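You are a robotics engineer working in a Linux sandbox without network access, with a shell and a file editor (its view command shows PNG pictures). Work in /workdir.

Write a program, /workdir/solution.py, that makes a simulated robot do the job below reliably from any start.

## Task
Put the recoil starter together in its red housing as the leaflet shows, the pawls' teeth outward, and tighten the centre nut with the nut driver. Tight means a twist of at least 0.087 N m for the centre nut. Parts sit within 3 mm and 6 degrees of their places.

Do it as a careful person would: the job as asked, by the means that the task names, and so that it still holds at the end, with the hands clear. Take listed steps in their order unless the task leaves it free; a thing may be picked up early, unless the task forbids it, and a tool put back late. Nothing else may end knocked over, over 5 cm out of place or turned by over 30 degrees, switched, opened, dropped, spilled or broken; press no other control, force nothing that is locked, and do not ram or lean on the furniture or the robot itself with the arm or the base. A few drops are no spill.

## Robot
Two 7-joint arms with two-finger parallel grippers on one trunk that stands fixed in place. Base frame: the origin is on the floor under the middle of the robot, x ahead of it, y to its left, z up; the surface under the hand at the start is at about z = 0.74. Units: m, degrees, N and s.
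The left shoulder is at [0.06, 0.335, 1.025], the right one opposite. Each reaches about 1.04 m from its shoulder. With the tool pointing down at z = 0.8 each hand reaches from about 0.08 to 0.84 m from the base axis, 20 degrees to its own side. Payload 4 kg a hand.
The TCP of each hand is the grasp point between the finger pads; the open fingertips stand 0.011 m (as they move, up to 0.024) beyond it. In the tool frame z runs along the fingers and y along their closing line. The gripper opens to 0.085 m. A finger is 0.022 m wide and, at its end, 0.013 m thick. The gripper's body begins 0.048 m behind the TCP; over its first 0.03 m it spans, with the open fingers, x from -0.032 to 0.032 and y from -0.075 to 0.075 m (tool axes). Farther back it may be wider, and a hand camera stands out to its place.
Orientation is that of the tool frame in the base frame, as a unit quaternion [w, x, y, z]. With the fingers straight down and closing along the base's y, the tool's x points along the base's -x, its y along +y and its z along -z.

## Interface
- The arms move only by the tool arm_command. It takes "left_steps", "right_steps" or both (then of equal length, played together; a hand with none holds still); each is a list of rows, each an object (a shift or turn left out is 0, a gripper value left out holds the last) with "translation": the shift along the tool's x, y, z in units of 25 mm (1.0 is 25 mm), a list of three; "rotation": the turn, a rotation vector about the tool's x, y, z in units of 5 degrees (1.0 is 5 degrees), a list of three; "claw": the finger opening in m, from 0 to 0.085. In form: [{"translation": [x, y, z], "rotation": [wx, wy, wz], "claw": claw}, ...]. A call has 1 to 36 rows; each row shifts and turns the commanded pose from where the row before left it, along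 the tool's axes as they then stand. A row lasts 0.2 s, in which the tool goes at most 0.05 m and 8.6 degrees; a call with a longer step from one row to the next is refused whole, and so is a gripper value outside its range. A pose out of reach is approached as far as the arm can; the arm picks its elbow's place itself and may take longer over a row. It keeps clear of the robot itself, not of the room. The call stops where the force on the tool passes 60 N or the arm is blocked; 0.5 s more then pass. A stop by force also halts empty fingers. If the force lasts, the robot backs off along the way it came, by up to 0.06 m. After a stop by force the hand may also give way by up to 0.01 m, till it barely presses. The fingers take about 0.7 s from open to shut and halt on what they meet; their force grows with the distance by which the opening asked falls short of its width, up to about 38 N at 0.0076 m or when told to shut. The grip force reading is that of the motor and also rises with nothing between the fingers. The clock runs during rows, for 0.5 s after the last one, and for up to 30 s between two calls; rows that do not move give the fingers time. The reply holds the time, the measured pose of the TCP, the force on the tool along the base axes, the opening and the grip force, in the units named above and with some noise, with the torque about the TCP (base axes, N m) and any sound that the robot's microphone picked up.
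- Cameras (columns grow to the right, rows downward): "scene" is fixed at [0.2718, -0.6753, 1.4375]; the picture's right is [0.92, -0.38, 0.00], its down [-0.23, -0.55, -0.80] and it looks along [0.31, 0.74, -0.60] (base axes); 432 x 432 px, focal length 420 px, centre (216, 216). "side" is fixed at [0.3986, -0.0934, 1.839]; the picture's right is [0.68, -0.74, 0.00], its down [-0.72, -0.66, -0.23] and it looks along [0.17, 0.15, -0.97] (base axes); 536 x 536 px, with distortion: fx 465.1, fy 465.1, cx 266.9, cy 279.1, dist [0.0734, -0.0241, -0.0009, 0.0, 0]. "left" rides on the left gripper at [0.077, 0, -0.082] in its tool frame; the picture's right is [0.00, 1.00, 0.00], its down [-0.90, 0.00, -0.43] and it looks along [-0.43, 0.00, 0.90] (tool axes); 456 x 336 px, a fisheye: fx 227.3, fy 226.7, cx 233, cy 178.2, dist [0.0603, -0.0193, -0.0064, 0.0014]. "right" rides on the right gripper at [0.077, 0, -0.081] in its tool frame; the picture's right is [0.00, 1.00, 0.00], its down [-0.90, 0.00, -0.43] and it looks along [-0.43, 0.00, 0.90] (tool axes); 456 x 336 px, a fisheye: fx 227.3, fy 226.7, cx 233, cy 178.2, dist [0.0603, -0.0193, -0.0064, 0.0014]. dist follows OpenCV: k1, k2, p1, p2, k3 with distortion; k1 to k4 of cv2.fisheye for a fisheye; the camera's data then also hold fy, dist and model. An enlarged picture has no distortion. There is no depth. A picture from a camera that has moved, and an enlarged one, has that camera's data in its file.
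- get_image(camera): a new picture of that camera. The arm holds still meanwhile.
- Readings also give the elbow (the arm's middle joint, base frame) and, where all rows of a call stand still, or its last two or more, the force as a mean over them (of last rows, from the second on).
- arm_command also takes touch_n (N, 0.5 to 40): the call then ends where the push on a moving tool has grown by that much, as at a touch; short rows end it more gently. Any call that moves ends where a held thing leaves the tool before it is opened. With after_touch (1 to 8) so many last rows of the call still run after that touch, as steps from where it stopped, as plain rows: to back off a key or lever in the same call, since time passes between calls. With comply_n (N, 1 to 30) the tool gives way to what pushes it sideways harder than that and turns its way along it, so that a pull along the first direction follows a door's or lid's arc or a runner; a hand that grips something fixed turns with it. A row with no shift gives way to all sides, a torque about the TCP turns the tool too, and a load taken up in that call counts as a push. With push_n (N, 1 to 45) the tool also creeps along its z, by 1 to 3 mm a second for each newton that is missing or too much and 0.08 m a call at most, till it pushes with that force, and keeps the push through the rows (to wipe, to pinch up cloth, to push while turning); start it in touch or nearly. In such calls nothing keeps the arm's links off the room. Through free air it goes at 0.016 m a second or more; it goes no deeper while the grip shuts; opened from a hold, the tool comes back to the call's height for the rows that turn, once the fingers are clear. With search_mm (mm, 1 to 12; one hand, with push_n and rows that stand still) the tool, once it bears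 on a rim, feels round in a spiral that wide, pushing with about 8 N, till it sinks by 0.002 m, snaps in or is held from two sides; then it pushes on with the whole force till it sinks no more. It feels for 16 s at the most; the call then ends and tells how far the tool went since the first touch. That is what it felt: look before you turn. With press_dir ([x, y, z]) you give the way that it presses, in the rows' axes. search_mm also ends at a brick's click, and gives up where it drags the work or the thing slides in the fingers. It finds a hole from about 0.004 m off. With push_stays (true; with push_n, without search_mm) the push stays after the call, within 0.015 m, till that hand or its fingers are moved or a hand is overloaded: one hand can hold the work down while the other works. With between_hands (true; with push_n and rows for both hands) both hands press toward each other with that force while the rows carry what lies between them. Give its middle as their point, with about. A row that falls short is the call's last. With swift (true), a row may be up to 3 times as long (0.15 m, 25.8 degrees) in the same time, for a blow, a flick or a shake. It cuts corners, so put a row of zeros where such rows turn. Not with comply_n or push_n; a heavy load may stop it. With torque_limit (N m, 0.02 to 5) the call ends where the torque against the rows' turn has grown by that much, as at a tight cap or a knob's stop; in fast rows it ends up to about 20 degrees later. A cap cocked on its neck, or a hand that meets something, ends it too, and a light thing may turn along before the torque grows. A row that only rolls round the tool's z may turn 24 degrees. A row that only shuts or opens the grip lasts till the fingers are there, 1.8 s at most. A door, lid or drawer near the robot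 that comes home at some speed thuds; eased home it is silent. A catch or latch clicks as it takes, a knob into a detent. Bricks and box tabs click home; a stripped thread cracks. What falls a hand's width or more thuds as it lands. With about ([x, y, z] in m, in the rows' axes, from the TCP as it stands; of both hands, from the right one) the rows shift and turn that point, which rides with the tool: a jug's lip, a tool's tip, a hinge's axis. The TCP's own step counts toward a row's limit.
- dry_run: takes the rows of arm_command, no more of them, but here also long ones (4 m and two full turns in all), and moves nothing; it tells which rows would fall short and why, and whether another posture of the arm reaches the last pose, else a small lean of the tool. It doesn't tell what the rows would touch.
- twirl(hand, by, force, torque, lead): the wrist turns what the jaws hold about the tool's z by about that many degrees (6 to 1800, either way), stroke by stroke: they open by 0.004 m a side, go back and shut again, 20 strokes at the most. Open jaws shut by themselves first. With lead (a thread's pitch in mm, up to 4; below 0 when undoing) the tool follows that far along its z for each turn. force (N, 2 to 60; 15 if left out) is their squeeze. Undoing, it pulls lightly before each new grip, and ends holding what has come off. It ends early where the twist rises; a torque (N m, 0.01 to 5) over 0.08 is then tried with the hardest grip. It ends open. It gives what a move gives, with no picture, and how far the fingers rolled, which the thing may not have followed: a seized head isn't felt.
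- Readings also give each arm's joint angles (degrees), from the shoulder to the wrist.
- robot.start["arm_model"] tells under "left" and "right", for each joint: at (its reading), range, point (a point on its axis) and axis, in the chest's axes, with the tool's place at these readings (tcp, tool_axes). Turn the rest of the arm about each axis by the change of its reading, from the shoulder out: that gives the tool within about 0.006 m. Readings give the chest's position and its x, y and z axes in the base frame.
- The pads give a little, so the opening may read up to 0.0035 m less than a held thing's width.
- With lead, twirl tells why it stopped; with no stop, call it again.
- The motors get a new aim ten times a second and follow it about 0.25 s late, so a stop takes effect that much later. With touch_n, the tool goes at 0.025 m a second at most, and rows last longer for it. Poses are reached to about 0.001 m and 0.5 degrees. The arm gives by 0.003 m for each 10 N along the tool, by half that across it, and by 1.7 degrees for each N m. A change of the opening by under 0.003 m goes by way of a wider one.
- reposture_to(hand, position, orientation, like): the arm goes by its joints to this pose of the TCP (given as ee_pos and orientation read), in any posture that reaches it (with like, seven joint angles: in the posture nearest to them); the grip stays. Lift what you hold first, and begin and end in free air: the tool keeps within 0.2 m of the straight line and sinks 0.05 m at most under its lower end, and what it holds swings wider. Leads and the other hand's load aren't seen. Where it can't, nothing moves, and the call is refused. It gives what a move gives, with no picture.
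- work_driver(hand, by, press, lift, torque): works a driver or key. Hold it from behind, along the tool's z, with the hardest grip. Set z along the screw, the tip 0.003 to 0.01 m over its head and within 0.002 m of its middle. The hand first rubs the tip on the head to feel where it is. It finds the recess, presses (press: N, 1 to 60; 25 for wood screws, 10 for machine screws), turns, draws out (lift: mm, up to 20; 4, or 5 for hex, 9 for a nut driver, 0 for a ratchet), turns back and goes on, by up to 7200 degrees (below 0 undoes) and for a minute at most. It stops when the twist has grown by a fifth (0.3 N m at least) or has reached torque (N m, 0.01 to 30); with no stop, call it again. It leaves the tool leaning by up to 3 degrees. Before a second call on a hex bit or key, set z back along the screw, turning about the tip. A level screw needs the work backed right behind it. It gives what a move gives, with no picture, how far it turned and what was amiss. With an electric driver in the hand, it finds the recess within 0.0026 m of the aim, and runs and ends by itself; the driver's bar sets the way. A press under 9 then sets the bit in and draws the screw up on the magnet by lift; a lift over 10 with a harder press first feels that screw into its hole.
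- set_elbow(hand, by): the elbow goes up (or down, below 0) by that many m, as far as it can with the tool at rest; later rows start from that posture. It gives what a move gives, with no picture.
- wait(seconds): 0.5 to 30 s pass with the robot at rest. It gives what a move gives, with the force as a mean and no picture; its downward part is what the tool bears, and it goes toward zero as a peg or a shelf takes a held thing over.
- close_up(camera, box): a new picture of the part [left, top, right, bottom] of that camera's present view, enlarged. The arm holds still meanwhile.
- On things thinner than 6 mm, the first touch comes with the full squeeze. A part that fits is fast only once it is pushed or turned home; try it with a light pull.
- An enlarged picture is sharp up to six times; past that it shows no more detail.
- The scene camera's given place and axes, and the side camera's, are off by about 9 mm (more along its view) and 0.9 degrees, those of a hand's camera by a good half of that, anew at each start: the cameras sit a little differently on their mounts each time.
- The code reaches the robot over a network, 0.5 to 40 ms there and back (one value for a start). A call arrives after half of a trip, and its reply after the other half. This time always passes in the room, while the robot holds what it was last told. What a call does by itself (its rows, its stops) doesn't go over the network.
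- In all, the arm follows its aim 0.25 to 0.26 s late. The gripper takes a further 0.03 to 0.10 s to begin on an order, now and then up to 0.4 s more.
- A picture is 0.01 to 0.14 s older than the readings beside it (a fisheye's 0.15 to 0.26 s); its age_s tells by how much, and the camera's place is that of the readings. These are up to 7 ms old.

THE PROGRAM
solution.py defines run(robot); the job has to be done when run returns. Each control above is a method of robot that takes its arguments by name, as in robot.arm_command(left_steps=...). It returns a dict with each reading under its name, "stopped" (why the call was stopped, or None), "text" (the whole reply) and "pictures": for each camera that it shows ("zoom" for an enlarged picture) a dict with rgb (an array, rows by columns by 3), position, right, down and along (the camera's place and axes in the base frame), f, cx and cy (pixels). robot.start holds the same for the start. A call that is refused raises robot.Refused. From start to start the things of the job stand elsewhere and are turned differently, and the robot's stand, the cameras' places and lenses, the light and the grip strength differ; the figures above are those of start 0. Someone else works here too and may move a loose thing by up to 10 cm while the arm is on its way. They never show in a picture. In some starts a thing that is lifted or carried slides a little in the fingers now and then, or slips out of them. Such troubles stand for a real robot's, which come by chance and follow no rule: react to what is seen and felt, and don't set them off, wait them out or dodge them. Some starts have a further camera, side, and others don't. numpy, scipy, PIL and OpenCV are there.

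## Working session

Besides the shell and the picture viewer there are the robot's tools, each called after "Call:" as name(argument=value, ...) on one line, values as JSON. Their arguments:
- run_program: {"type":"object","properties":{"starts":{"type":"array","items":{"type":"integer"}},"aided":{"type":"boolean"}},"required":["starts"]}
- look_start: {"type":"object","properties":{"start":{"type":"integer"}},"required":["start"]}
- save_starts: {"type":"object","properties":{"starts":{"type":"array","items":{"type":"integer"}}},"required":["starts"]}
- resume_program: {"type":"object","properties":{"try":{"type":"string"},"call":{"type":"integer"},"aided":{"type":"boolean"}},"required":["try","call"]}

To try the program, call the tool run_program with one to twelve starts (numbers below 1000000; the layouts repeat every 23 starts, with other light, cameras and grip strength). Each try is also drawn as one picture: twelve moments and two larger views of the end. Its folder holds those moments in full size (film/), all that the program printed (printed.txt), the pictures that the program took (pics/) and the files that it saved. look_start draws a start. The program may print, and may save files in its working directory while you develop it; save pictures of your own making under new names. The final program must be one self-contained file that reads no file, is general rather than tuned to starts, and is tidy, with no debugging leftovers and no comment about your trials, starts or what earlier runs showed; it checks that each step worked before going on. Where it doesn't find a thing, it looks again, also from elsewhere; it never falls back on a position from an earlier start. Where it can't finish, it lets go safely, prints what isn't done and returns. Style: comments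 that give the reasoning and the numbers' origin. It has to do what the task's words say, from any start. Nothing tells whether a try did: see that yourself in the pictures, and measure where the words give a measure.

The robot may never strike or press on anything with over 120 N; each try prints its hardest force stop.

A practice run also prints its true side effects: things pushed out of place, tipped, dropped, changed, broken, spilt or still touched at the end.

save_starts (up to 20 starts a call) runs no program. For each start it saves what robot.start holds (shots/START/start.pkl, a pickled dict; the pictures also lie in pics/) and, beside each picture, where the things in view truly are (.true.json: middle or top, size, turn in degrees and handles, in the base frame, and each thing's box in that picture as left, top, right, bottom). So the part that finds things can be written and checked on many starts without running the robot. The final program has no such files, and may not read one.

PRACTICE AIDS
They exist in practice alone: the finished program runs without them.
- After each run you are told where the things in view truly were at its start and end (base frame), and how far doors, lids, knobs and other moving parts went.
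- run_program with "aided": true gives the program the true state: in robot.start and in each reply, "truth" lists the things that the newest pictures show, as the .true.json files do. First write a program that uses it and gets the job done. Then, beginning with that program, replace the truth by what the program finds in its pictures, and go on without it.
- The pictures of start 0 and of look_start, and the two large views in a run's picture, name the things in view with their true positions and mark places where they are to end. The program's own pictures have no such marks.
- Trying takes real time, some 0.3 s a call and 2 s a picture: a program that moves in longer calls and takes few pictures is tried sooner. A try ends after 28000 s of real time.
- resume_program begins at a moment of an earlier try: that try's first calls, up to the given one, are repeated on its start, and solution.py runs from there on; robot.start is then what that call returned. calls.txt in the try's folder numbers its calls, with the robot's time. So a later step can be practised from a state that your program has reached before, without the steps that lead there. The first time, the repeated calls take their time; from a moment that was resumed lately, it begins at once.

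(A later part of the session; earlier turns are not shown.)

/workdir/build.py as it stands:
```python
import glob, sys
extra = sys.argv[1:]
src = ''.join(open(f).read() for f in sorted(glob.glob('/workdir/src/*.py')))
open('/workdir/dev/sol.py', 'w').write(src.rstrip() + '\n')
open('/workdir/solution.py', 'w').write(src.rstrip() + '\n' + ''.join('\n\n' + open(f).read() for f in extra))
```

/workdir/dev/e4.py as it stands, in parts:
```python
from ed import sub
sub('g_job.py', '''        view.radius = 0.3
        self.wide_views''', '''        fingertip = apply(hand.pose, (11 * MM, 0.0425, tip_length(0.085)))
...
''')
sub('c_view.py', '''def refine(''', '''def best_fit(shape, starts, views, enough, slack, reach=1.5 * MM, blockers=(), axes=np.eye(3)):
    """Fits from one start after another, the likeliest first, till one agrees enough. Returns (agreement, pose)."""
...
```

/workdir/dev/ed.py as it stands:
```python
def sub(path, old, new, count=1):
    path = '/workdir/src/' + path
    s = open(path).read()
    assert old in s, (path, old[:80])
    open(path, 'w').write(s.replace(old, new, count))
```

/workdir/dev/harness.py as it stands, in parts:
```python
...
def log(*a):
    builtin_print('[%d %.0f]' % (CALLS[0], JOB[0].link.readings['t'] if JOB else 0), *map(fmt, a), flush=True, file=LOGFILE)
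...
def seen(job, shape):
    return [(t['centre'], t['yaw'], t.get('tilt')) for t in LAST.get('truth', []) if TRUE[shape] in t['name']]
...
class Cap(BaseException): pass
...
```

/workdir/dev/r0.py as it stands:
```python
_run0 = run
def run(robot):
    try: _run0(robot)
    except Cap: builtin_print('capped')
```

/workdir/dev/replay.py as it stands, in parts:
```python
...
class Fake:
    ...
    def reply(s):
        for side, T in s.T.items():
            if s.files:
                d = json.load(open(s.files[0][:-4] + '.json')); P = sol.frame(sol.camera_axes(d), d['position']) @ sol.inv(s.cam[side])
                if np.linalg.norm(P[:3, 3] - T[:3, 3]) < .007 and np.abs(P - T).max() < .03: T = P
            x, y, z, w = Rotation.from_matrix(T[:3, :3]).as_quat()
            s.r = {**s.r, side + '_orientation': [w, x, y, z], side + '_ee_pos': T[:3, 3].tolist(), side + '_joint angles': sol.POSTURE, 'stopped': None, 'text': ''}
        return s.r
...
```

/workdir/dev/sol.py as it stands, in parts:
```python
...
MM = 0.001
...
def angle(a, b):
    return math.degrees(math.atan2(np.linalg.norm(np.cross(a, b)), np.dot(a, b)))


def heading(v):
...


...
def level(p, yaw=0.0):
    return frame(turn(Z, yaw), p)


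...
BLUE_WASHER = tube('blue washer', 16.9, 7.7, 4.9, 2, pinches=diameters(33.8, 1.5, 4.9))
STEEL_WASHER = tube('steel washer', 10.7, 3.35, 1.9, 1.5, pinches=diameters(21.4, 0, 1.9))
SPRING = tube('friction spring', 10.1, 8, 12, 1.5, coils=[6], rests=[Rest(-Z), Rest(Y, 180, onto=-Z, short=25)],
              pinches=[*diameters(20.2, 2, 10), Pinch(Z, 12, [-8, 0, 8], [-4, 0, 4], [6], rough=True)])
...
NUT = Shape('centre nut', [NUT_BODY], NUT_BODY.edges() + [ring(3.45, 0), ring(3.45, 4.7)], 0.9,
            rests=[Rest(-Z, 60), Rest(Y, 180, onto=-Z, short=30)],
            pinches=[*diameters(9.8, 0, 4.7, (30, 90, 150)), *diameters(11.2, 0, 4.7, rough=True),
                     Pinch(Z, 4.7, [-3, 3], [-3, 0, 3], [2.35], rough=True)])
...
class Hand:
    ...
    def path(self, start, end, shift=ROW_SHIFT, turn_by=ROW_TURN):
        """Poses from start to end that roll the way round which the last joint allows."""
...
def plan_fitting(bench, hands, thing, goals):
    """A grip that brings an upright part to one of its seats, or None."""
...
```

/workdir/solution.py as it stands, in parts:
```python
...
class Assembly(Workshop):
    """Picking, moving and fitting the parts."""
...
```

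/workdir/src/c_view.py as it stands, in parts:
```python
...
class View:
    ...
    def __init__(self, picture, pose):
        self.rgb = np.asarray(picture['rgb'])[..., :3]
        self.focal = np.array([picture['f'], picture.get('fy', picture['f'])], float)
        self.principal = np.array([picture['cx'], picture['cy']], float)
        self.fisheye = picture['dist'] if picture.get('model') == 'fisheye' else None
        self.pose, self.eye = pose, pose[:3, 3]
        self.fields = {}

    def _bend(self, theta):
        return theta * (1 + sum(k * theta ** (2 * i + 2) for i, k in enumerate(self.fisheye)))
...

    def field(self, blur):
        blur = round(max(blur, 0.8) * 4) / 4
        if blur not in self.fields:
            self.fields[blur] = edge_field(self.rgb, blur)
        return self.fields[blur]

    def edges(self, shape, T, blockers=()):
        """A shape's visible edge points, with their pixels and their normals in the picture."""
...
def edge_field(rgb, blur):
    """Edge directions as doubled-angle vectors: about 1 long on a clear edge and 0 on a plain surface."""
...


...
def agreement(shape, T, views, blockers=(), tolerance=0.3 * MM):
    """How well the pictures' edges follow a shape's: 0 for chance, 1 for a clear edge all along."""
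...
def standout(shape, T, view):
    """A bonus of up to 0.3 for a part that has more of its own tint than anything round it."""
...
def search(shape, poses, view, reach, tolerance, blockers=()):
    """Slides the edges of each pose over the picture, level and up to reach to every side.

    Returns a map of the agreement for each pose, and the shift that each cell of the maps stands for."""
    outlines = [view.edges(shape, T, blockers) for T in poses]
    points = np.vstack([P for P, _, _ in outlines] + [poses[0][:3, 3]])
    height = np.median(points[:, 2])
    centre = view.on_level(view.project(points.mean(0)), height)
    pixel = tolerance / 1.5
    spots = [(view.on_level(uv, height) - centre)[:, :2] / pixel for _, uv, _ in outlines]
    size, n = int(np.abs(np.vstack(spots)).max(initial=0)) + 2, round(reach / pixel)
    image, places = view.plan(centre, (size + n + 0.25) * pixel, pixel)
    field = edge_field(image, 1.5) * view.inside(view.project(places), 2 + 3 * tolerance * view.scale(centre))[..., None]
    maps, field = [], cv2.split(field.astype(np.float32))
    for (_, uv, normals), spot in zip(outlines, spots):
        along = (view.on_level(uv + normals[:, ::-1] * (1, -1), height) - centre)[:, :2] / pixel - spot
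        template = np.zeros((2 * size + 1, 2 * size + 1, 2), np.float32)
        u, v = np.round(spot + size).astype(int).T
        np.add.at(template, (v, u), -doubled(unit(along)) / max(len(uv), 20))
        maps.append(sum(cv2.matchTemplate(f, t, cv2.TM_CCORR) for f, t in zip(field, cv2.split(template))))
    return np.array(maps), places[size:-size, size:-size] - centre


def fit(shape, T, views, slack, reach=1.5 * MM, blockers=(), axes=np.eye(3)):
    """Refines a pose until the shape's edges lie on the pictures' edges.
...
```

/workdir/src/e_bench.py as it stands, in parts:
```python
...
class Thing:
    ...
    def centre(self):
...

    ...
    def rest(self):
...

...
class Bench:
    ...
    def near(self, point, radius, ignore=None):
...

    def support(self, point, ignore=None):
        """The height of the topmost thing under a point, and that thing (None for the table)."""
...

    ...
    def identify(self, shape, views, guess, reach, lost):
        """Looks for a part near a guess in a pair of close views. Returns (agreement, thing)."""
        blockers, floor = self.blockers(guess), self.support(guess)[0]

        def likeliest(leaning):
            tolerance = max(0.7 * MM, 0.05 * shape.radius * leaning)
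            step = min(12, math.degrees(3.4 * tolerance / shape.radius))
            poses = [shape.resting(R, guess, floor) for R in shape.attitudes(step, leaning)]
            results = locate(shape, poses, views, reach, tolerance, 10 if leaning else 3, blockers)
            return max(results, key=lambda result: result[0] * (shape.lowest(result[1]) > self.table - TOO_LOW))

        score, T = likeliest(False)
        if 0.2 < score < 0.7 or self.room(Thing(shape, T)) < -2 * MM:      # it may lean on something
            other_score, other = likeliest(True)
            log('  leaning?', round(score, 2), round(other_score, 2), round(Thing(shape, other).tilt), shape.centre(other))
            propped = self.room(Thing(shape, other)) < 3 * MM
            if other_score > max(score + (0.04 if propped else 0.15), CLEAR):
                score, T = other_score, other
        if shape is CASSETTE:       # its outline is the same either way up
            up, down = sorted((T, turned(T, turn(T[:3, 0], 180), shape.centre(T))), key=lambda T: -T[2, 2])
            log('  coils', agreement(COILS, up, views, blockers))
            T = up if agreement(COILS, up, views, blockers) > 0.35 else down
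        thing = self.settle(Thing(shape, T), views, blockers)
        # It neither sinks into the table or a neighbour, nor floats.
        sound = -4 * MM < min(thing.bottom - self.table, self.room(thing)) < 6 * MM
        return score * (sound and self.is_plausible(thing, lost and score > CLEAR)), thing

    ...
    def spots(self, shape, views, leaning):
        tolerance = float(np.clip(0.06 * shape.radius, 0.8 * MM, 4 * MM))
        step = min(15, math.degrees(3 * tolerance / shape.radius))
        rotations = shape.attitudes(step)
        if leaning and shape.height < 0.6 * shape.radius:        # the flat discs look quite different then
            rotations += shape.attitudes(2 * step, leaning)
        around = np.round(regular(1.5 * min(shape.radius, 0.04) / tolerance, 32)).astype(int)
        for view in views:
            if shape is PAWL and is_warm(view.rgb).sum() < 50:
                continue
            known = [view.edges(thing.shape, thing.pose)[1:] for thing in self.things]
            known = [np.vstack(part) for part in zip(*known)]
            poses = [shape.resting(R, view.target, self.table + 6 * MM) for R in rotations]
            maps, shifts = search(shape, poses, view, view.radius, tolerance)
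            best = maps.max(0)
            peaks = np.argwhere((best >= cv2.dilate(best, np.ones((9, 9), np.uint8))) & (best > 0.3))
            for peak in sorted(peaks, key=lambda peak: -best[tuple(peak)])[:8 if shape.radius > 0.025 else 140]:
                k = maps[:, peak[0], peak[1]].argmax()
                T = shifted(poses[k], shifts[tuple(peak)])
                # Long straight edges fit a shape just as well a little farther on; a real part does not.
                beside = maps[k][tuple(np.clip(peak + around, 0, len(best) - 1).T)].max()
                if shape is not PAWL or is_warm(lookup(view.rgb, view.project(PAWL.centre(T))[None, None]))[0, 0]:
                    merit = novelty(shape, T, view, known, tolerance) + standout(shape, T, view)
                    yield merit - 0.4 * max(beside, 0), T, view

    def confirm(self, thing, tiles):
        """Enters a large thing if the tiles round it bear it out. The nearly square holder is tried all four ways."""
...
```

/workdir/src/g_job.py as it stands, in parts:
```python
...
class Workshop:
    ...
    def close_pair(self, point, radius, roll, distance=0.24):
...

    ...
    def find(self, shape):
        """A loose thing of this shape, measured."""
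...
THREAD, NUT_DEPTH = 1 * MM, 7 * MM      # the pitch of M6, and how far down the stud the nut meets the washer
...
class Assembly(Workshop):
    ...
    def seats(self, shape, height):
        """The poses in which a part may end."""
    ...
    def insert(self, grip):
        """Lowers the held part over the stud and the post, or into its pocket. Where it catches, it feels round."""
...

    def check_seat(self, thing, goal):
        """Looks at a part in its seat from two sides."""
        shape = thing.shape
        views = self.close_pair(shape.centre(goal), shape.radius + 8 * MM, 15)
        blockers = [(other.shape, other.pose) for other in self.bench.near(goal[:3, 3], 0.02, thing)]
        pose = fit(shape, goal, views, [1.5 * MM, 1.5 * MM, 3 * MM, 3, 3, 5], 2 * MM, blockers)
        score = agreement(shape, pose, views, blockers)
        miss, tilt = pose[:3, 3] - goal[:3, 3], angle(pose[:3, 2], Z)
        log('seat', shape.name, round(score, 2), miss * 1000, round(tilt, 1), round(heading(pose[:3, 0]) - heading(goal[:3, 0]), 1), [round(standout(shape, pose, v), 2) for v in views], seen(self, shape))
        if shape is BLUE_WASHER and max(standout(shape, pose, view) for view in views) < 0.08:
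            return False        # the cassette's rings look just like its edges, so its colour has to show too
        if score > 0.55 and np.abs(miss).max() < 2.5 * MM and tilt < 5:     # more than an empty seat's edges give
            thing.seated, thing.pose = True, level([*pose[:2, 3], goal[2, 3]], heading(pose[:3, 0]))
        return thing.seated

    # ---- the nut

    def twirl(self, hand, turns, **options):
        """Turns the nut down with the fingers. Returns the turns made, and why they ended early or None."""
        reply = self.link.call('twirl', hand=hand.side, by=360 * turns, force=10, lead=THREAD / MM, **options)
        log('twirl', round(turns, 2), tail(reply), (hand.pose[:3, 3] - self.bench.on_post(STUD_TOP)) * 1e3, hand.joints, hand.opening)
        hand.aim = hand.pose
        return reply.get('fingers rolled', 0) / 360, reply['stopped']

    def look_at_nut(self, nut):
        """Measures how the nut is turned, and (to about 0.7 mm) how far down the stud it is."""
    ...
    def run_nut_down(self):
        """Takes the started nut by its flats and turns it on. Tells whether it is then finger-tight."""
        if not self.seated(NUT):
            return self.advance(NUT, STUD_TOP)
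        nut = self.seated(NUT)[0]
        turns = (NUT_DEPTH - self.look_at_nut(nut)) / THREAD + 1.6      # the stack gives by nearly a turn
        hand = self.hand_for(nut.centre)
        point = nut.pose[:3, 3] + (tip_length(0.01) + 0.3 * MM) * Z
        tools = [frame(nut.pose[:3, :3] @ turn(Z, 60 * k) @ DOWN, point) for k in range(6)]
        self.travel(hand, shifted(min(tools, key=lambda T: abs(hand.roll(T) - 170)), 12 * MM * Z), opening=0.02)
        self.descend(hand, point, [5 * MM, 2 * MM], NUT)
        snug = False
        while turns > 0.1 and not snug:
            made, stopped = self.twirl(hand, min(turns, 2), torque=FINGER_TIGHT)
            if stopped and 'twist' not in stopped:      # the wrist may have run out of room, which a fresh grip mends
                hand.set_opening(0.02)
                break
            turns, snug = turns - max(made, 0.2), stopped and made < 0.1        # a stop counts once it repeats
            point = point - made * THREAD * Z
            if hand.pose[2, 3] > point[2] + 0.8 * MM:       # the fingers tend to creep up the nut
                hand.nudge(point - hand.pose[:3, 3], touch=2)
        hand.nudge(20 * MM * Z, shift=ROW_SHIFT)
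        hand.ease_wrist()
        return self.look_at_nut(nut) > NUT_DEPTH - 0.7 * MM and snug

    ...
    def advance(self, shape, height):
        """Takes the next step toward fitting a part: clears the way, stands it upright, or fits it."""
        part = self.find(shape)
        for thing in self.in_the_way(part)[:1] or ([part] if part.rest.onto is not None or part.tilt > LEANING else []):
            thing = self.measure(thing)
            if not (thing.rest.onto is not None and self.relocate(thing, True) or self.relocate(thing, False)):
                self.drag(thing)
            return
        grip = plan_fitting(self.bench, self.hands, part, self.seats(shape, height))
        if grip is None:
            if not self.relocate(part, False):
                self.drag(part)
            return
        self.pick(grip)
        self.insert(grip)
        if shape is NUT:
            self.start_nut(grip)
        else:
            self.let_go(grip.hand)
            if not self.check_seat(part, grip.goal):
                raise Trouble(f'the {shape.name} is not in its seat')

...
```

```bash
cd /workdir && for s in 50 70 71 72 74 75 77; do echo "== $s"; grep -h "twirl [0-9]\|\] reel \|\] try \|lost\|short\|flipped\|drag\|carry\|driver off\|\] nut \|pull\|SOUND" runs/066_start$s/log.txt | sed "s/the twist at the wrist rose to the torque asked for/TW/; s/'fingers rolled'/r/; s/'strokes'/s/; s/'stopped'://" | cut -c1-170 | awk '{ if ($3=="try") print $1,$3,$4,$5,$6,$7; else print }' | grep -v "stop twirl"; done | head -150
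```

```text
== 50
[860 1678] nut start -2.1014 [-2.7 -1.3  3. ] 146.0
[861 1680]   pull True -2.1003 [-1.1 -1.7 -2.2]
[863 1735] twirl 1.7 {r: 612.0, s: 5} [ 0.78 -0.15 20.3 ] [17.4, 41.5, -5.0, 82.5, 4.7, 58.2, 28.3] 0.0162
[870 1745] nut 0.72 [ 0.    0.1  -3.86] 7.2866 [([0.555, 0.15, 0.835], -82.0, 0)]
[877 1808] twirl 2 {r: 720.0, s: 6} [-0.12  0.75 17.3 ] [13.9, 41.0, -10.0, 84.9, 8.0, 55.2, 27.0] 0.0158
[878 1866] twirl 2 { 'TW', r: 619.0, s: 6} [ 0.28  0.25 16.9 ] [7.9, 42.3, -21.1, 85.0, 17.8, 56.0, 59.1] 0.0158
[879 1876] twirl 1.02 { 'TW', r: 2.0, s: 2} [ 0.28  0.25 16.9 ] [7.8, 42.4, -21.4, 85.0, 18.0, 56.0, 59.9] 0.0158
[885 1885] nut 0.71 [ 0.04  0.1  -7.94] 26.401 [([0.555, 0.15, 0.831], -5.0, 0)]
[889 1889] reel 0.81 -1.2 [([0.556, 0.149, 0.788], 89.0, 0)]
[900 1906] reel 0.82 4.7 [([0.556, 0.149, 0.788], 95.0, 0)]
[918 1942] sight 0.7 [0.63, 0.69] [0.56, 0.59] tip [2.56 1.66 0.62] nut [ 0.27  0.67 -8.02] 33 neck [-1.93 -0.06 15.39] 0.0269 
[934 try True False [(-22.0, 0.828),
[939 1966] sight 0.69 [0.6, 0.69] [0.57, 0.57] tip [0.99 0.25 0.11] nut [ 0.38  0.4  -7.8 ] 8 neck [-1.82  0.04 14.92] 0.0269 
[953 try True False [(-82.0, 0.828),
[958 1988] sight 0.69 [0.58, 0.68] [0.52, 0.57] tip [-0.55  1.24 -0.14] nut [ 0.34  0.73 -8.24] 8 neck [-1.89 -0.13 15.41] 0.0269 
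[972 try True False [(-142.0, 0.828),
[977 2011] sight 0.69 [0.6, 0.7] [0.54, 0.56] tip [ 0.53  1.29 -0.01] nut [ 0.39  0.75 -8.44] 7 neck [-1.95 -0.18 15.6 ] 0.0269 
[993 try True False [(158.0, 0.828),
[998 2035] sight 0.71 [0.63, 0.7] [0.59, 0.54] tip [ 0.84 -0.15  0.19] nut [ 0.35  0.76 -8.51] 8 neck [-1.86 -0.55 15.03] 0.0269 
[1014 try True True [(154.0, 0.828),
[1024 2078] driver off 0.007 1.3767
[1028 2085] reel 0.81 -2.0 [([0.556, 0.149, 0.787], 88.0, 0)]
== 70
[101 245] drag pawl left [  7.5  -12.99   0.  ] [ 2.56  0.58 31.55] 75.0
[106 261]   dragged [  7.37 -11.43  -0.1 ] [-0.3  0.4  4.1]
[403 733] nut start -2.0495 [-1.2 -0.2  4.2] -83.2
[404 735]   pull True -2.048 [-2.8  0.3 -6. ]
[406 780] twirl 1.7 {r: 612.0, s: 4} [ 0.3   0.44 19.9 ] [50.7, 59.8, 28.2, 46.7, -23.8, 79.1, -152.5] 0.0169
[414 794] nut 0.73 [ 0.38 -0.07 -4.24] 57.2763 [([0.555, 0.1, 0.835], 28.0, 0)]
[419 850] twirl 2 {r: 720.0, s: 5} [ 0.4   0.54 17.4 ] [50.3, 57.8, 25.6, 51.0, -22.4, 74.3, -152.6] 0.0162
[420 917] twirl 2 {r: 557.0, s: 7} [ 0.6  -0.36 17.2 ] [42.4, 56.4, 4.8, 51.2, -4.7, 71.6, -57.0] 0.0162
[421 942] twirl 0.81 { 'TW', r: 123.0, s: 4} [-0.3  -0.46 16.8 ] [38.0, 56.6, -7.1, 51.4, 5.9, 71.2, -5.6] 0.0171
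[422 953] twirl 0.47 { 'TW', r: 2.0, s: 2} [-0.3  -0.56 16.8 ] [38.0, 56.6, -6.9, 51.4, 5.7, 71.2, -6.4] 0.0171
[428 963] nut 0.72 [ 0.29 -0.   -7.8 ] 35.5228 [([0.555, 0.1, 0.831], 67.0, 0)]
[432 967] reel 0.83 -4.7 [([0.555, 0.099, 0.788], 85.0, 0)]
[445 988] reel 0.83 4.4 [([0.555, 0.099, 0.788], 94.0, 0)]
[464 1029] sight 0.71 [0.59, 0.63] [0.52, 0.52] tip [ 2.26 -0.13  0.08] nut [ 0.13  0.2  -7.92] 47 neck [-0.23  0.09 14.52] 0.0278 
[480 try True False [(33.0, 0.828),
[485 1054] sight 0.71 [0.58, 0.62] [0.54, 0.53] tip [ 0.09 -1.57 -0.21] nut [ 0.17  0.21 -7.97] 3 neck [-0.12  0.22 14.8 ] 0.027 
[499 try True False [(-26.0, 0.828),
[504 1076] sight 0.72 [0.57, 0.64] [0.52, 0.54] tip [-1.63 -1.05  0.1 ] nut [ 0.15  0.04 -8.06] 4 neck [-0.21  0.26 14.78] 0.027 
[519 try True True [(-66.0, 0.828),
[529 1120] driver off 0.0034 0.2076
[533 1127] reel 0.81 -0.7 [([0.555, 0.1, 0.788], 89.0, 0)]
== 71
[353 628] nut start -2.1315 [ 2.3 11.8  1.8] -73.1
[354 630]   pull True -2.1248 [-0.3  0.8  0. ]
[356 675] twirl 1.7 {r: 612.0, s: 5} [ 0.02  0.24 20.74] [52.8, 55.0, 36.3, 60.9, -30.5, 72.5, -151.2] 0.0164
[364 689] nut 0.74 [ 0.15  0.04 -4.83] 48.863 [([0.555, 0.05, 0.835], 139.0, 0)]
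[369 744] twirl 2 {r: 720.0, s: 5} [-0.48 -0.26 17.94] [51.1, 54.2, 31.9, 61.3, -27.0, 70.8, -153.0] 0.0166
[370 799] twirl 1.77 {r: 635.0, s: 5} [-0.28 -0.16 17.24] [42.5, 52.0, 11.9, 61.1, -10.4, 67.4, -77.9] 0.0166
[377 811] nut 0.72 [ 0.2   0.   -7.98] 13.1732 [([0.555, 0.05, 0.831], -136.0, 0)]
[381 816] nut 0.73 [ 0.28  0.14 -8.51] 14.3279 [([0.555, 0.05, 0.831], -136.0, 0)]
[392 832] nut 0.72 [ 0.07  0.06 -7.75] 14.3098 [([0.555, 0.05, 0.831], -136.0, 0)]
[396 837] nut 0.72 [ 0.06 -0.03 -8.17] 13.8097 [([0.555, 0.05, 0.831], -136.0, 0)]
[401 854] twirl 0.43 { 'TW', r: 2.0, s: 2} [ 0.02 -0.06 16.74] [33.6, 52.9, -8.5, 59.5, 7.0, 68.1, 25.1] 0.0163
[407 864] nut 0.74 [ 0.07 -0.   -8.11] 4.2736 [([0.555, 0.05, 0.831], -144.0, 0)]
[411 869] reel 0.85 0.5 [([0.555, 0.051, 0.788], 91.0, 0)]
[422 886] reel 0.84 4.7 [([0.555, 0.051, 0.788], 95.0, 0)]
[501 1035] sight 0.75 [0.59, 0.68] [0.57, 0.51] tip [-3.49  0.28  1.1 ] nut [ 0.26  0.42 -7.88] 9 neck [-2.07  0.31 17.64] 0.0267 
[518 try True False [(-157.0, 0.828),
[523 1061] sight 0.75 [0.57, 0.67] [0.49, 0.51] tip [-0.73 -1.19 -0.11] nut [ 0.2   0.16 -7.74] 55 neck [-1.92  0.45 17.58] 0.0267 
[536 try True False [(142.0, 0.828),
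[541 1083] sight 0.75 [0.57, 0.69] [0.5, 0.52] tip [ 0.81 -1.06 -0.54] nut [ 0.13  0.24 -7.82] 54 neck [-1.44  0.69 17.86] 0.0263 
[554 try True False [(82.0, 0.828),
[559 1103] sight 0.76 [0.57, 0.65] [0.54, 0.52] tip [-0.77 -0.08 -0.33] nut [ 0.1   0.21 -7.89] 54 neck [-1.26  0.74 18.28] 0.0263 
[574 try True True [(31.0, 0.828),
[584 1147] driver off 0.1593 35.4673
[584 1147] carry left [0.7507, 0.0754, 0.7544] 83.7398 0.007 [ 0.    0.   13.07] [-0.99  0.   -0.14] -2.0
[601 1178] driver off 0.0025 0.6995
[605 1186] reel 0.82 0.2 [([0.555, 0.05, 0.788], 90.0, 0)]
== 72
[371 669] nut start -2.3374 [-16.1 -18.6   3.2] -108.0
[372 671]   pull True -2.3534 [-0.5 -1.  -0.2]
[374 725] twirl 1.7 {r: 612.0, s: 5} [ 2.12  0.47 21.72] [33.4, 51.0, -0.7, 62.0, 1.1, 70.6, -16.9] 0.0165
[381 736] nut 0.73 [-0.13 -0.09 -4.14] 17.5957 [([0.555, 0.0, 0.835], -132.0, 0)]
[386 799] twirl 2 {r: 720.0, s: 6} [-0.28 -0.43 18.82] [31.9, 48.7, -2.8, 67.6, 1.8, 64.3, -17.1] 0.0164
[387 857] twirl 2 { 'TW', r: 646.0, s: 6} [ 0.52 -0.23 16.92] [37.8, 49.1, 9.1, 67.2, -7.8, 65.2, -63.1] 0.0164
[388 868] twirl 0.66 { 'TW', r: 2.0, s: 2} [ 0.52 -0.33 16.92] [38.2, 49.0, 10.2, 67.6, -8.9, 65.0, -67.1] 0.017
[394 879] nut 0.72 [-0.13 -0.1  -7.87] 18.0014 [([0.555, 0.0, 0.831], -70.0, 0)]
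[398 884] reel 0.83 -0.2 [([0.555, 0.001, 0.788], -90.0, 0)]
[410 903] reel 0.84 4.9 [([0.555, 0.001, 0.788], -85.0, 0)]
[429 945] sight 0.75 [0.54, 0.66] [0.51, 0.57] tip [ 2.46 -1.14  0.71] nut [ 0.11 -0.07 -7.91] 23 neck [-1.5  -0.32 14.98] 0.0273 
[445 try True False [(-95.0, 0.828),
[450 971] sight 0.75 [0.56, 0.63] [0.51, 0.57] tip [-0.95 -1.71 -0.21] nut [-0.07 -0.42 -7.61] 54 neck [-1.29 -0.2  15.06] 0.0273 
[463 try True False [(-155.0, 0.828),
[468 991] sight 0.76 [0.58, 0.67] [0.55, 0.57] tip [-0.71  0.86  0.36] nut [ 0.01 -0.44 -7.79] 55 neck [-1.48 -0.29 14.63] 0.0269 
[483 try True False [(145.0, 0.828),
[488 1014] sight 0.77 [0.57, 0.65] [0.48, 0.56] tip [ 1.04 -0.52 -0.08] nut [ 0.01 -0.22 -8.11] 55 neck [-1.6  -0.18 15.07] 0.0269 
[504 try True True [(102.0, 0.828),
[514 1058] driver off 0.0012 1.4067
[518 1065] reel 0.83 -0.5 [([0.555, 0.001, 0.787], -91.0, 0)]
== 74
[315 553] nut start -1.9573 [1.7 2.4 1.9] -78.7
[316 554]   pull True -1.9576 [ 3.3  3.3 -3.6]
[318 600] twirl 1.7 {r: 612.0, s: 4} [ 0.32  0.35 20.91] [51.1, 59.5, 28.9, 47.4, -24.3, 78.6, -152.2] 0.0174
[326 614] nut 0.76 [ 0.17  0.03 -3.57] 55.4751 [([0.555, 0.1, 0.835], -152.0, 0)]
[331 667] twirl 2 {r: 720.0, s: 5} [ 0.12 -0.15 18.61] [50.0, 57.8, 25.2, 50.8, -22.2, 74.7, -155.0] 0.0172
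[332 726] twirl 2 { 'TW', r: 573.0, s: 6} [-0.28 -0.35 17.31] [39.5, 56.9, -2.6, 50.3, 1.5, 72.3, -27.1] 0.0163
[333 742] twirl 1.44 { 'TW', r: 49.0, s: 2} [ 0.52 -0.05 16.81] [39.2, 56.9, -3.7, 50.4, 2.7, 72.1, -21.0] 0.0175
[334 753] twirl 1.24 { 'TW', r: 18.0, s: 2} [ 0.52 -0.25 16.81] [40.5, 56.6, -0.2, 50.7, -0.3, 71.8, -36.3] 0.0175
[340 763] nut 0.76 [-0.01  0.15 -7.67] 5.0782 [([0.555, 0.1, 0.831], -86.0, 0)]
[344 768] reel 0.85 0.5 [([0.554, 0.1, 0.788], 90.0, 0)]
[355 785] reel 0.84 5.0 [([0.554, 0.1, 0.788], 95.0, 0)]
[374 825] sight 0.72 [0.69, 0.67] [0.45, 0.53] tip [ 2.26 -0.94 -0.28] nut [ 0.01  0.3  -7.95] 6 neck [-0.58  0.4  15.31] 0.0276 
[387 try True False [(-147.0, 0.828),
[392 845] sight 0.75 [0.64, 0.72] [0.49, 0.52] tip [-0.08  0.45 -0.36] nut [ 0.1   0.33 -8.22] 3 neck [-0.24  0.31 15.43] 0.0276 
[406 try True False [(154.0, 0.828),
[411 867] sight 0.75 [0.68, 0.71] [0.49, 0.5] tip [-0.42 -0.54 -0.25] nut [ 0.07  0.32 -8.34] 3 neck [-0.1   0.33 15.74] 0.0273 
[426 try True True [(110.0, 0.828),
[436 908] driver off 0.0026 0.3921
[440 916] reel 0.81 0.0 [([0.554, 0.1, 0.788], 90.0, 0)]
== 75
[362 640] nut start -1.429 [ 3.1 -0.8  2.9] -68.1
[363 642]   pull True -1.429 [1.  0.  0.3]
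[365 687] twirl 1.7 {r: 612.0, s: 5} [ 0.25  0.36 20.07] [58.5, 48.1, 40.9, 79.0, -31.5, 65.1, -145.1] 0.0172
[373 701] nut 0.74 [-0.05 -0.08 -3.77] -9.705 [([0.505, 0.0, 0.835], -41.0, 0)]
[378 755] twirl 2 {r: 720.0, s: 5} [ 0.45 -0.14 19.67] [55.5, 46.5, 35.4, 79.7, -28.2, 62.7, -145.4] 0.0172
[380 823] twirl 2 { 'TW', r: 648.0, s: 6} [ 0.25 -0.34 16.77] [39.8, 43.3, 6.6, 79.3, -5.8, 57.8, -54.7] 0.0172
[381 834] twirl 1.03 { 'TW', r: 2.0, s: 2} [ 0.15 -0.34 16.67] [39.9, 43.2, 6.8, 79.4, -6.1, 57.7, -55.6] 0.0172
[387 845] nut 0.73 [ 0.11  0.08 -7.79] 32.889 [([0.505, 0.0, 0.831], 6.0, 0)]
[391 849] reel 0.84 -2.0 [([0.506, 0.0, 0.788], -92.0, 0)]
[402 867] reel 0.83 4.5 [([0.506, 0.0, 0.788], -85.0, 0)]
[422 910] sight 0.72 [0.57, 0.71] [0.58, 0.56] tip [ 1.49 -0.71 -0.25] nut [-0.02  0.31 -7.84] 43 neck [-0.38 -0.49 14.1 ] 0.0276 
[436 try True False [(-43.0, 0.828),
[441 933] sight 0.72 [0.58, 0.71] [0.52, 0.55] tip [ 0.59 -0.12 -0.11] nut [-0.18  0.42 -7.98] 49 neck [-0.48  0.18 14.56] 0.0266 
[455 try True False [(-104.0, 0.828),
[460 955] sight 0.71 [0.55, 0.72] [0.58, 0.54] tip [ 0.1  -0.88 -0.02] nut [ 0.    0.53 -8.2 ] 46 neck [-0.55  0.82 14.79] 0.0266 
[475 try True True [(-145.0, 0.828),
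[485 997] driver off 0.0014 0.8991
[489 1004] reel 0.84 -1.2 [([0.506, 0.0, 0.788], -91.0, 0)]
== 77
[308 538] nut start -2.2783 [ 0.5 -2.1  3.2] -77.1
[309 540]   pull True -2.1757 [ 1.1  0.1 -6.7]
[311 584] twirl 1.7 {r: 612.0, s: 4} [-0.16  0.49 21.62] [50.9, 60.1, 29.3, 46.0, -24.8, 80.1, -152.1] 0.0173
[319 598] nut 0.78 [-0.14  0.18 -4.09] 0.0523 [([0.555, 0.1, 0.835], -32.0, 0)]
[324 652] twirl 2 {r: 720.0, s: 5} [ 0.54  0.59 18.02] [50.0, 57.7, 24.6, 51.0, -21.3, 74.2, -150.8] 0.0165
[325 720] twirl 2 { 'TW', r: 682.0, s: 6} [ 0.14 -0.31 16.92] [43.0, 56.7, 6.1, 50.7, -5.5, 72.3, -63.1] 0.0165
[326 730] twirl 0.62 { 'TW', r: 1.0, s: 2} [ 0.04 -0.31 16.92] [43.1, 56.7, 6.3, 50.6, -5.7, 72.3, -64.1] 0.0165
[332 741] nut 0.75 [ 0.07  0.17 -8.09] 31.3881 [([0.555, 0.1, 0.831], 4.0, 0)]
[336 746] reel 0.86 -1.7 [([0.555, 0.101, 0.788], -92.0, 0)]
[348 766] reel 0.86 3.6 [([0.555, 0.101, 0.788], -86.0, 0)]
[367 807] sight 0.7 [0.67, 0.7] [0.59, 0.56] tip [ 2.92 -0.4  -1.04] nut [ 0.04  0.05 -8.03] 40 neck [-0.16 -0.1  15.87] 0.0275 
[383 try True False [(-27.0, 0.828),
[388 831] sight 0.7 [0.67, 0.71] [0.57, 0.56] tip [-0.9   1.09  0.08] nut [ 0.11  0.29 -8.16] 3 neck [-0.28 -0.12 15.96] 0.0271 
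[402 try True False [(-87.0, 0.828),
[407 854] sight 0.69 [0.7, 0.68] [0.55, 0.51] tip [ 0.95  1.75 -0.18] nut [ 0.15  0.58 -8.23] 2 neck [ 0.05 -0.8  15.76] 0.0271 
[422 try True True [(-146.0, 0.828),
[432 897] driver off 0.0029 0.1935
```

```bash
cd /workdir && cat > /tmp/e6.py <<'EOF'
import sys
sys.path.insert(0, '/workdir/dev')
from ed import sub
# memory
sub('c_view.py', """        self.fields = {}

""", """
""")
sub('c_view.py', """    def field(self, blur):
        blur = round(max(blur, 0.8) * 4) / 4
        if blur not in self.fields:
            self.fields[blur] = edge_field(self.rgb, blur)
        return self.fields[blur]
""", """    def field(self, blur):
        return self._field(round(max(blur, 0.8) * 4) / 4)

    @functools.lru_cache(maxsize=16)
    def _field(self, blur):
        return edge_field(self.rgb, blur)
""")
sub('c_view.py', """    maps, field = [], cv2.split(field.astype(np.float32))
    for (_, uv, normals), spot in zip(outlines, spots):
""", """    maps, field = np.empty((len(poses), 2 * n + 1, 2 * n + 1), np.float32), cv2.split(field.astype(np.float32))
    for k, ((_, uv, normals), spot) in enumerate(zip(outlines, spots)):
""")
sub('c_view.py', """        maps.append(sum(cv2.matchTemplate(f, t, cv2.TM_CCORR) for f, t in zip(field, cv2.split(template))))
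    return np.array(maps), places""", """        maps[k] = sum(cv2.matchTemplate(f, t, cv2.TM_CCORR) for f, t in zip(field, cv2.split(template)))
    return maps, places""")
sub('e_bench.py', """                    yield merit - 0.4 * max(beside, 0), T, view
""", """                    yield merit - 0.4 * max(beside, 0), T, view
            del maps        # they take up to 150 MB
""")
# a part on the post lies lower than the stud's top
sub('e_bench.py', "blockers, floor = self.blockers(guess), self.support(guess)[0]",
    "blockers, floor = self.blockers(guess), min(self.support(guess)[0], guess[2])       # it may be on the post")
# seat check
s = open('/workdir/src/g_job.py').read()
a, b = s.index("    def check_seat("), s.index("    # ---- the nut")
new = '''    def check_seat(self, thing, goal):
        """Looks at a part in its seat from two sides, and from two more if these leave a doubt."""
        shape, views = thing.shape, []
        blockers = [(other.shape, other.pose) for other in self.bench.near(goal[:3, 3], 0.02, thing)]
        # The washers and the spring are too small to show their tilt well, and the next part presses them flat.
        most_tilt = 10 if shape in (BLUE_WASHER, SPRING, STEEL_WASHER) else 5
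        for roll in (15, 110):
            views += self.close_pair(shape.centre(goal), shape.radius + 8 * MM, roll)
            pose = fit(shape, goal, views, [1.5 * MM, 1.5 * MM, 3 * MM, 3, 3, 5], 2 * MM, blockers)
            score = agreement(shape, pose, views, blockers)
            miss, tilt = pose[:3, 3] - goal[:3, 3], angle(pose[:3, 2], Z)
            log('seat', shape.name, round(score, 2), miss * 1000, round(tilt, 1), round(heading(pose[:3, 0]) - heading(goal[:3, 0]), 1), [round(standout(shape, pose, v), 2) for v in views], seen(self, shape))
            if shape is BLUE_WASHER and max(standout(shape, pose, view) for view in views) < 0.08:
                continue        # the cassette's rings look just like its edges, so its colour has to show too
            # An empty seat's edges give a lower score. Sideways, the play of a pawl and of the reel add up.
            if score > 0.55 and (np.abs(miss) < (3 * MM, 3 * MM, 2.5 * MM)).all() and tilt < most_tilt:
                thing.seated, thing.pose = True, level([*pose[:2, 3], goal[2, 3]], heading(pose[:3, 0]))
                return True
        return False

'''
open('/workdir/src/g_job.py', 'w').write(s[:a] + new + s[b:])
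sub('g_job.py', """        part = self.find(shape)
        for thing in self.in_the_way""", """        part, seats = self.find(shape), self.seats(shape, height)
        homes = [seat for seat in seats if np.linalg.norm(shape.centre(seat) - part.centre) < 4 * MM]
        if homes and shape is not NUT and part.rest.onto is None and self.check_seat(part, homes[0]):
            return      # it had caught on the way down, and has since slid home
        for thing in self.in_the_way""")
sub('g_job.py', "plan_fitting(self.bench, self.hands, part, self.seats(shape, height))", "plan_fitting(self.bench, self.hands, part, seats)")
sub('g_job.py', "turns = (NUT_DEPTH - self.look_at_nut(nut)) / THREAD + 1.6      # the stack gives by nearly a turn",
    "turns = max((NUT_DEPTH - self.look_at_nut(nut)) / THREAD + 1.6, 0.5)      # the stack gives by nearly a turn")
EOF
python3 /tmp/e6.py; python3 build.py dev/harness.py dev/r0.py; time python3 /tmp/mem.py 2>&1 | cut -c1-200 | tail -14
```

```text
[29 0] CHECKPOINT 14 cpu 4 RSS 149/148
[60 0] confirm holder [3.64 0.79 3.38 0.86] RSS 193/193
[60 0]   ribs [0.11, -0.01] RSS 193/193
[65 0] inspect rope reel 0.87 [0.5438, 0.4325, 0.7553] 0 0 []  RSS 193/193
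[70 0] inspect guide plate 0.93 [0.7138, -0.1802, 0.7464] 0 0 []  RSS 184/193
[75 0]   coils 0.9718 RSS 164/202
[75 0] inspect spring cassette 0.9 [0.7004, 0.4785, 0.7464] 0 0 []  RSS 164/202
[75 0] confirm nut driver [1.86] RSS 182/202
[79 0] inspect blue washer 0.96 [0.5786, -0.0385, 0.7669] 0 0 []  RSS 223/223
[84 0] inspect steel washer 0.96 [0.577, -0.0981, 0.7654] 0 0 []  RSS 245/245
[88 0] inspect pawl 0.89 [0.7379, -0.2192, 0.7479] 0 0 []  RSS 245/351

peak 351
real	1m27.247s
user	1m25.323s
sys	0m3.922s
```

```bash
cd /workdir && cat > dev/r20.py <<'EOF'
_check, DENIED = Assembly.check_seat, set()
def _check2(self, thing, goal):
    pose = thing.pose
    ok = _check(self, thing, goal)
    if ok and thing.shape not in DENIED:
        DENIED.add(thing.shape); thing.seated, thing.pose = False, pose; log('DENIED'); return False
    return ok
Assembly.check_seat = _check2
def _stop(self): raise Cap()
Assembly.run_nut_down = _stop
EOF
python3 build.py dev/harness.py dev/r0.py dev/r20.py; sed -i 's/            if score > 0.55 and (np.abs(miss)/            if roll > 15 and score > 0.55 and (np.abs(miss)/' solution.py; grep -c "roll > 15" solution.py
```

```text
1
```

Call:
run_program(starts=[76,50], aided=true)

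```text
start 76: the program ran to its end; ended at 1496 s after 640 calls; force stops 0; side effects: none; picture: runs/068_start76/film.png
truly, at the start (base frame, m): spring cassette middle [0.701, 0.479, 0.746], turned -6.0 degrees; blue thrust washer middle [0.579, -0.039, 0.766], turned -92.0 degrees; rope reel middle [0.544, 0.432, 0.755], turned 143.0 degrees; orange pawl middle [0.739, -0.219, 0.747], turned -64.0 degrees; orange pawl middle [0.456, 0.23, 0.759], turned -171.0 degrees; friction spring middle [0.615, 0.144, 0.762], turned -58.0 degrees; guide plate middle [0.714, -0.181, 0.746], turned -14.0 degrees; steel washer middle [0.577, -0.099, 0.765], turned -92.0 degrees; starter parts holder middle [0.527, -0.097, 0.752], turned -92.0 degrees
truly, at the end (base frame, m): spring cassette middle [0.555, 0.15, 0.762], turned -40.0 degrees; blue thrust washer middle [0.555, 0.151, 0.77], turned -81.0 degrees; rope reel middle [0.555, 0.151, 0.788], turned 91.0 degrees; orange pawl middle [0.555, 0.119, 0.805], turned -89.0 degrees; orange pawl middle [0.454, 0.31, 0.747], turned -159.0 degrees; friction spring middle [0.697, 0.14, 0.746], turned -20.0 degrees; guide plate middle [0.714, -0.181, 0.746], turned -14.0 degrees; steel washer middle [0.577, -0.099, 0.765], turned -92.0 degrees; centre nut middle [0.722, 0.002, 0.742], turned -177.0 degrees; starter parts holder middle [0.527, -0.097, 0.752], turned -92.0 degrees
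[139] Trying again, as the spring cassette is not in its seat.
[261] Trying again, as the spring cassette was not where it was thought to be.
[299] Trying again, as the blue washer is not in its seat.
[341] Trying again, as the rope reel is not in its seat.
[387] Trying again, as the pawl is not in its seat.
[545] Trying again, as the pawl was not where it was thought to be.
[602] Trying again, as the pawl does not go in.
capped

start 50: the program ran to its end; ended at 1374 s after 521 calls; force stops 0; side effects: none; picture: runs/068_start50/film.png
truly, at the start (base frame, m): spring cassette middle [0.745, 0.377, 0.746], turned -116.0 degrees; blue thrust washer middle [0.622, -0.075, 0.766], turned -86.0 degrees; rope reel middle [0.505, 0.409, 0.755], turned -175.0 degrees; orange pawl middle [0.786, -0.053, 0.744], turned 112.0 degrees; orange pawl middle [0.526, 0.186, 0.763], turned 49.0 degrees; friction spring middle [0.701, -0.113, 0.747], turned -68.0 degrees; guide plate middle [0.736, -0.091, 0.746], turned -168.0 degrees; steel washer middle [0.626, -0.135, 0.765], turned -86.0 degrees; centre nut middle [0.424, -0.194, 0.742], turned 167.0 degrees; starter parts holder middle [0.576, -0.138, 0.752], turned -86.0 degrees; nut driver middle [0.741, 0.201, 0.755], turned -81.0 degrees
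truly, at the end (base frame, m): spring cassette middle [0.555, 0.15, 0.762], turned -140.0 degrees; blue thrust washer middle [0.554, 0.15, 0.77], turned -67.0 degrees; rope reel middle [0.556, 0.15, 0.788], turned 92.0 degrees; orange pawl middle [0.562, -0.091, 0.76], turned 165.0 degrees; orange pawl middle [0.554, 0.181, 0.805], turned 91.0 degrees; friction spring middle [0.701, -0.113, 0.747], turned -68.0 degrees; guide plate middle [0.736, -0.091, 0.746], turned -168.0 degrees; steel washer middle [0.626, -0.135, 0.765], turned -86.0 degrees; centre nut middle [0.424, -0.194, 0.742], turned 167.0 degrees
[142] Trying again, as the spring cassette is not in its seat.
[188] Trying again, as the spring cassette was not where it was thought to be.
[229] Trying again, as the blue washer is not in its seat.
[272] Trying again, as the rope reel is not in its seat.
[308] Trying again, as the pawl is not in its seat.
[462] Trying again, as the pawl was not where it was thought to be.
[484] Trying again, as the fingers find no room round the pawl.
[486] Trying again, as the fingers find no room round the pawl.
[488] Trying again, as the fingers find no room round the pawl.
capped
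```

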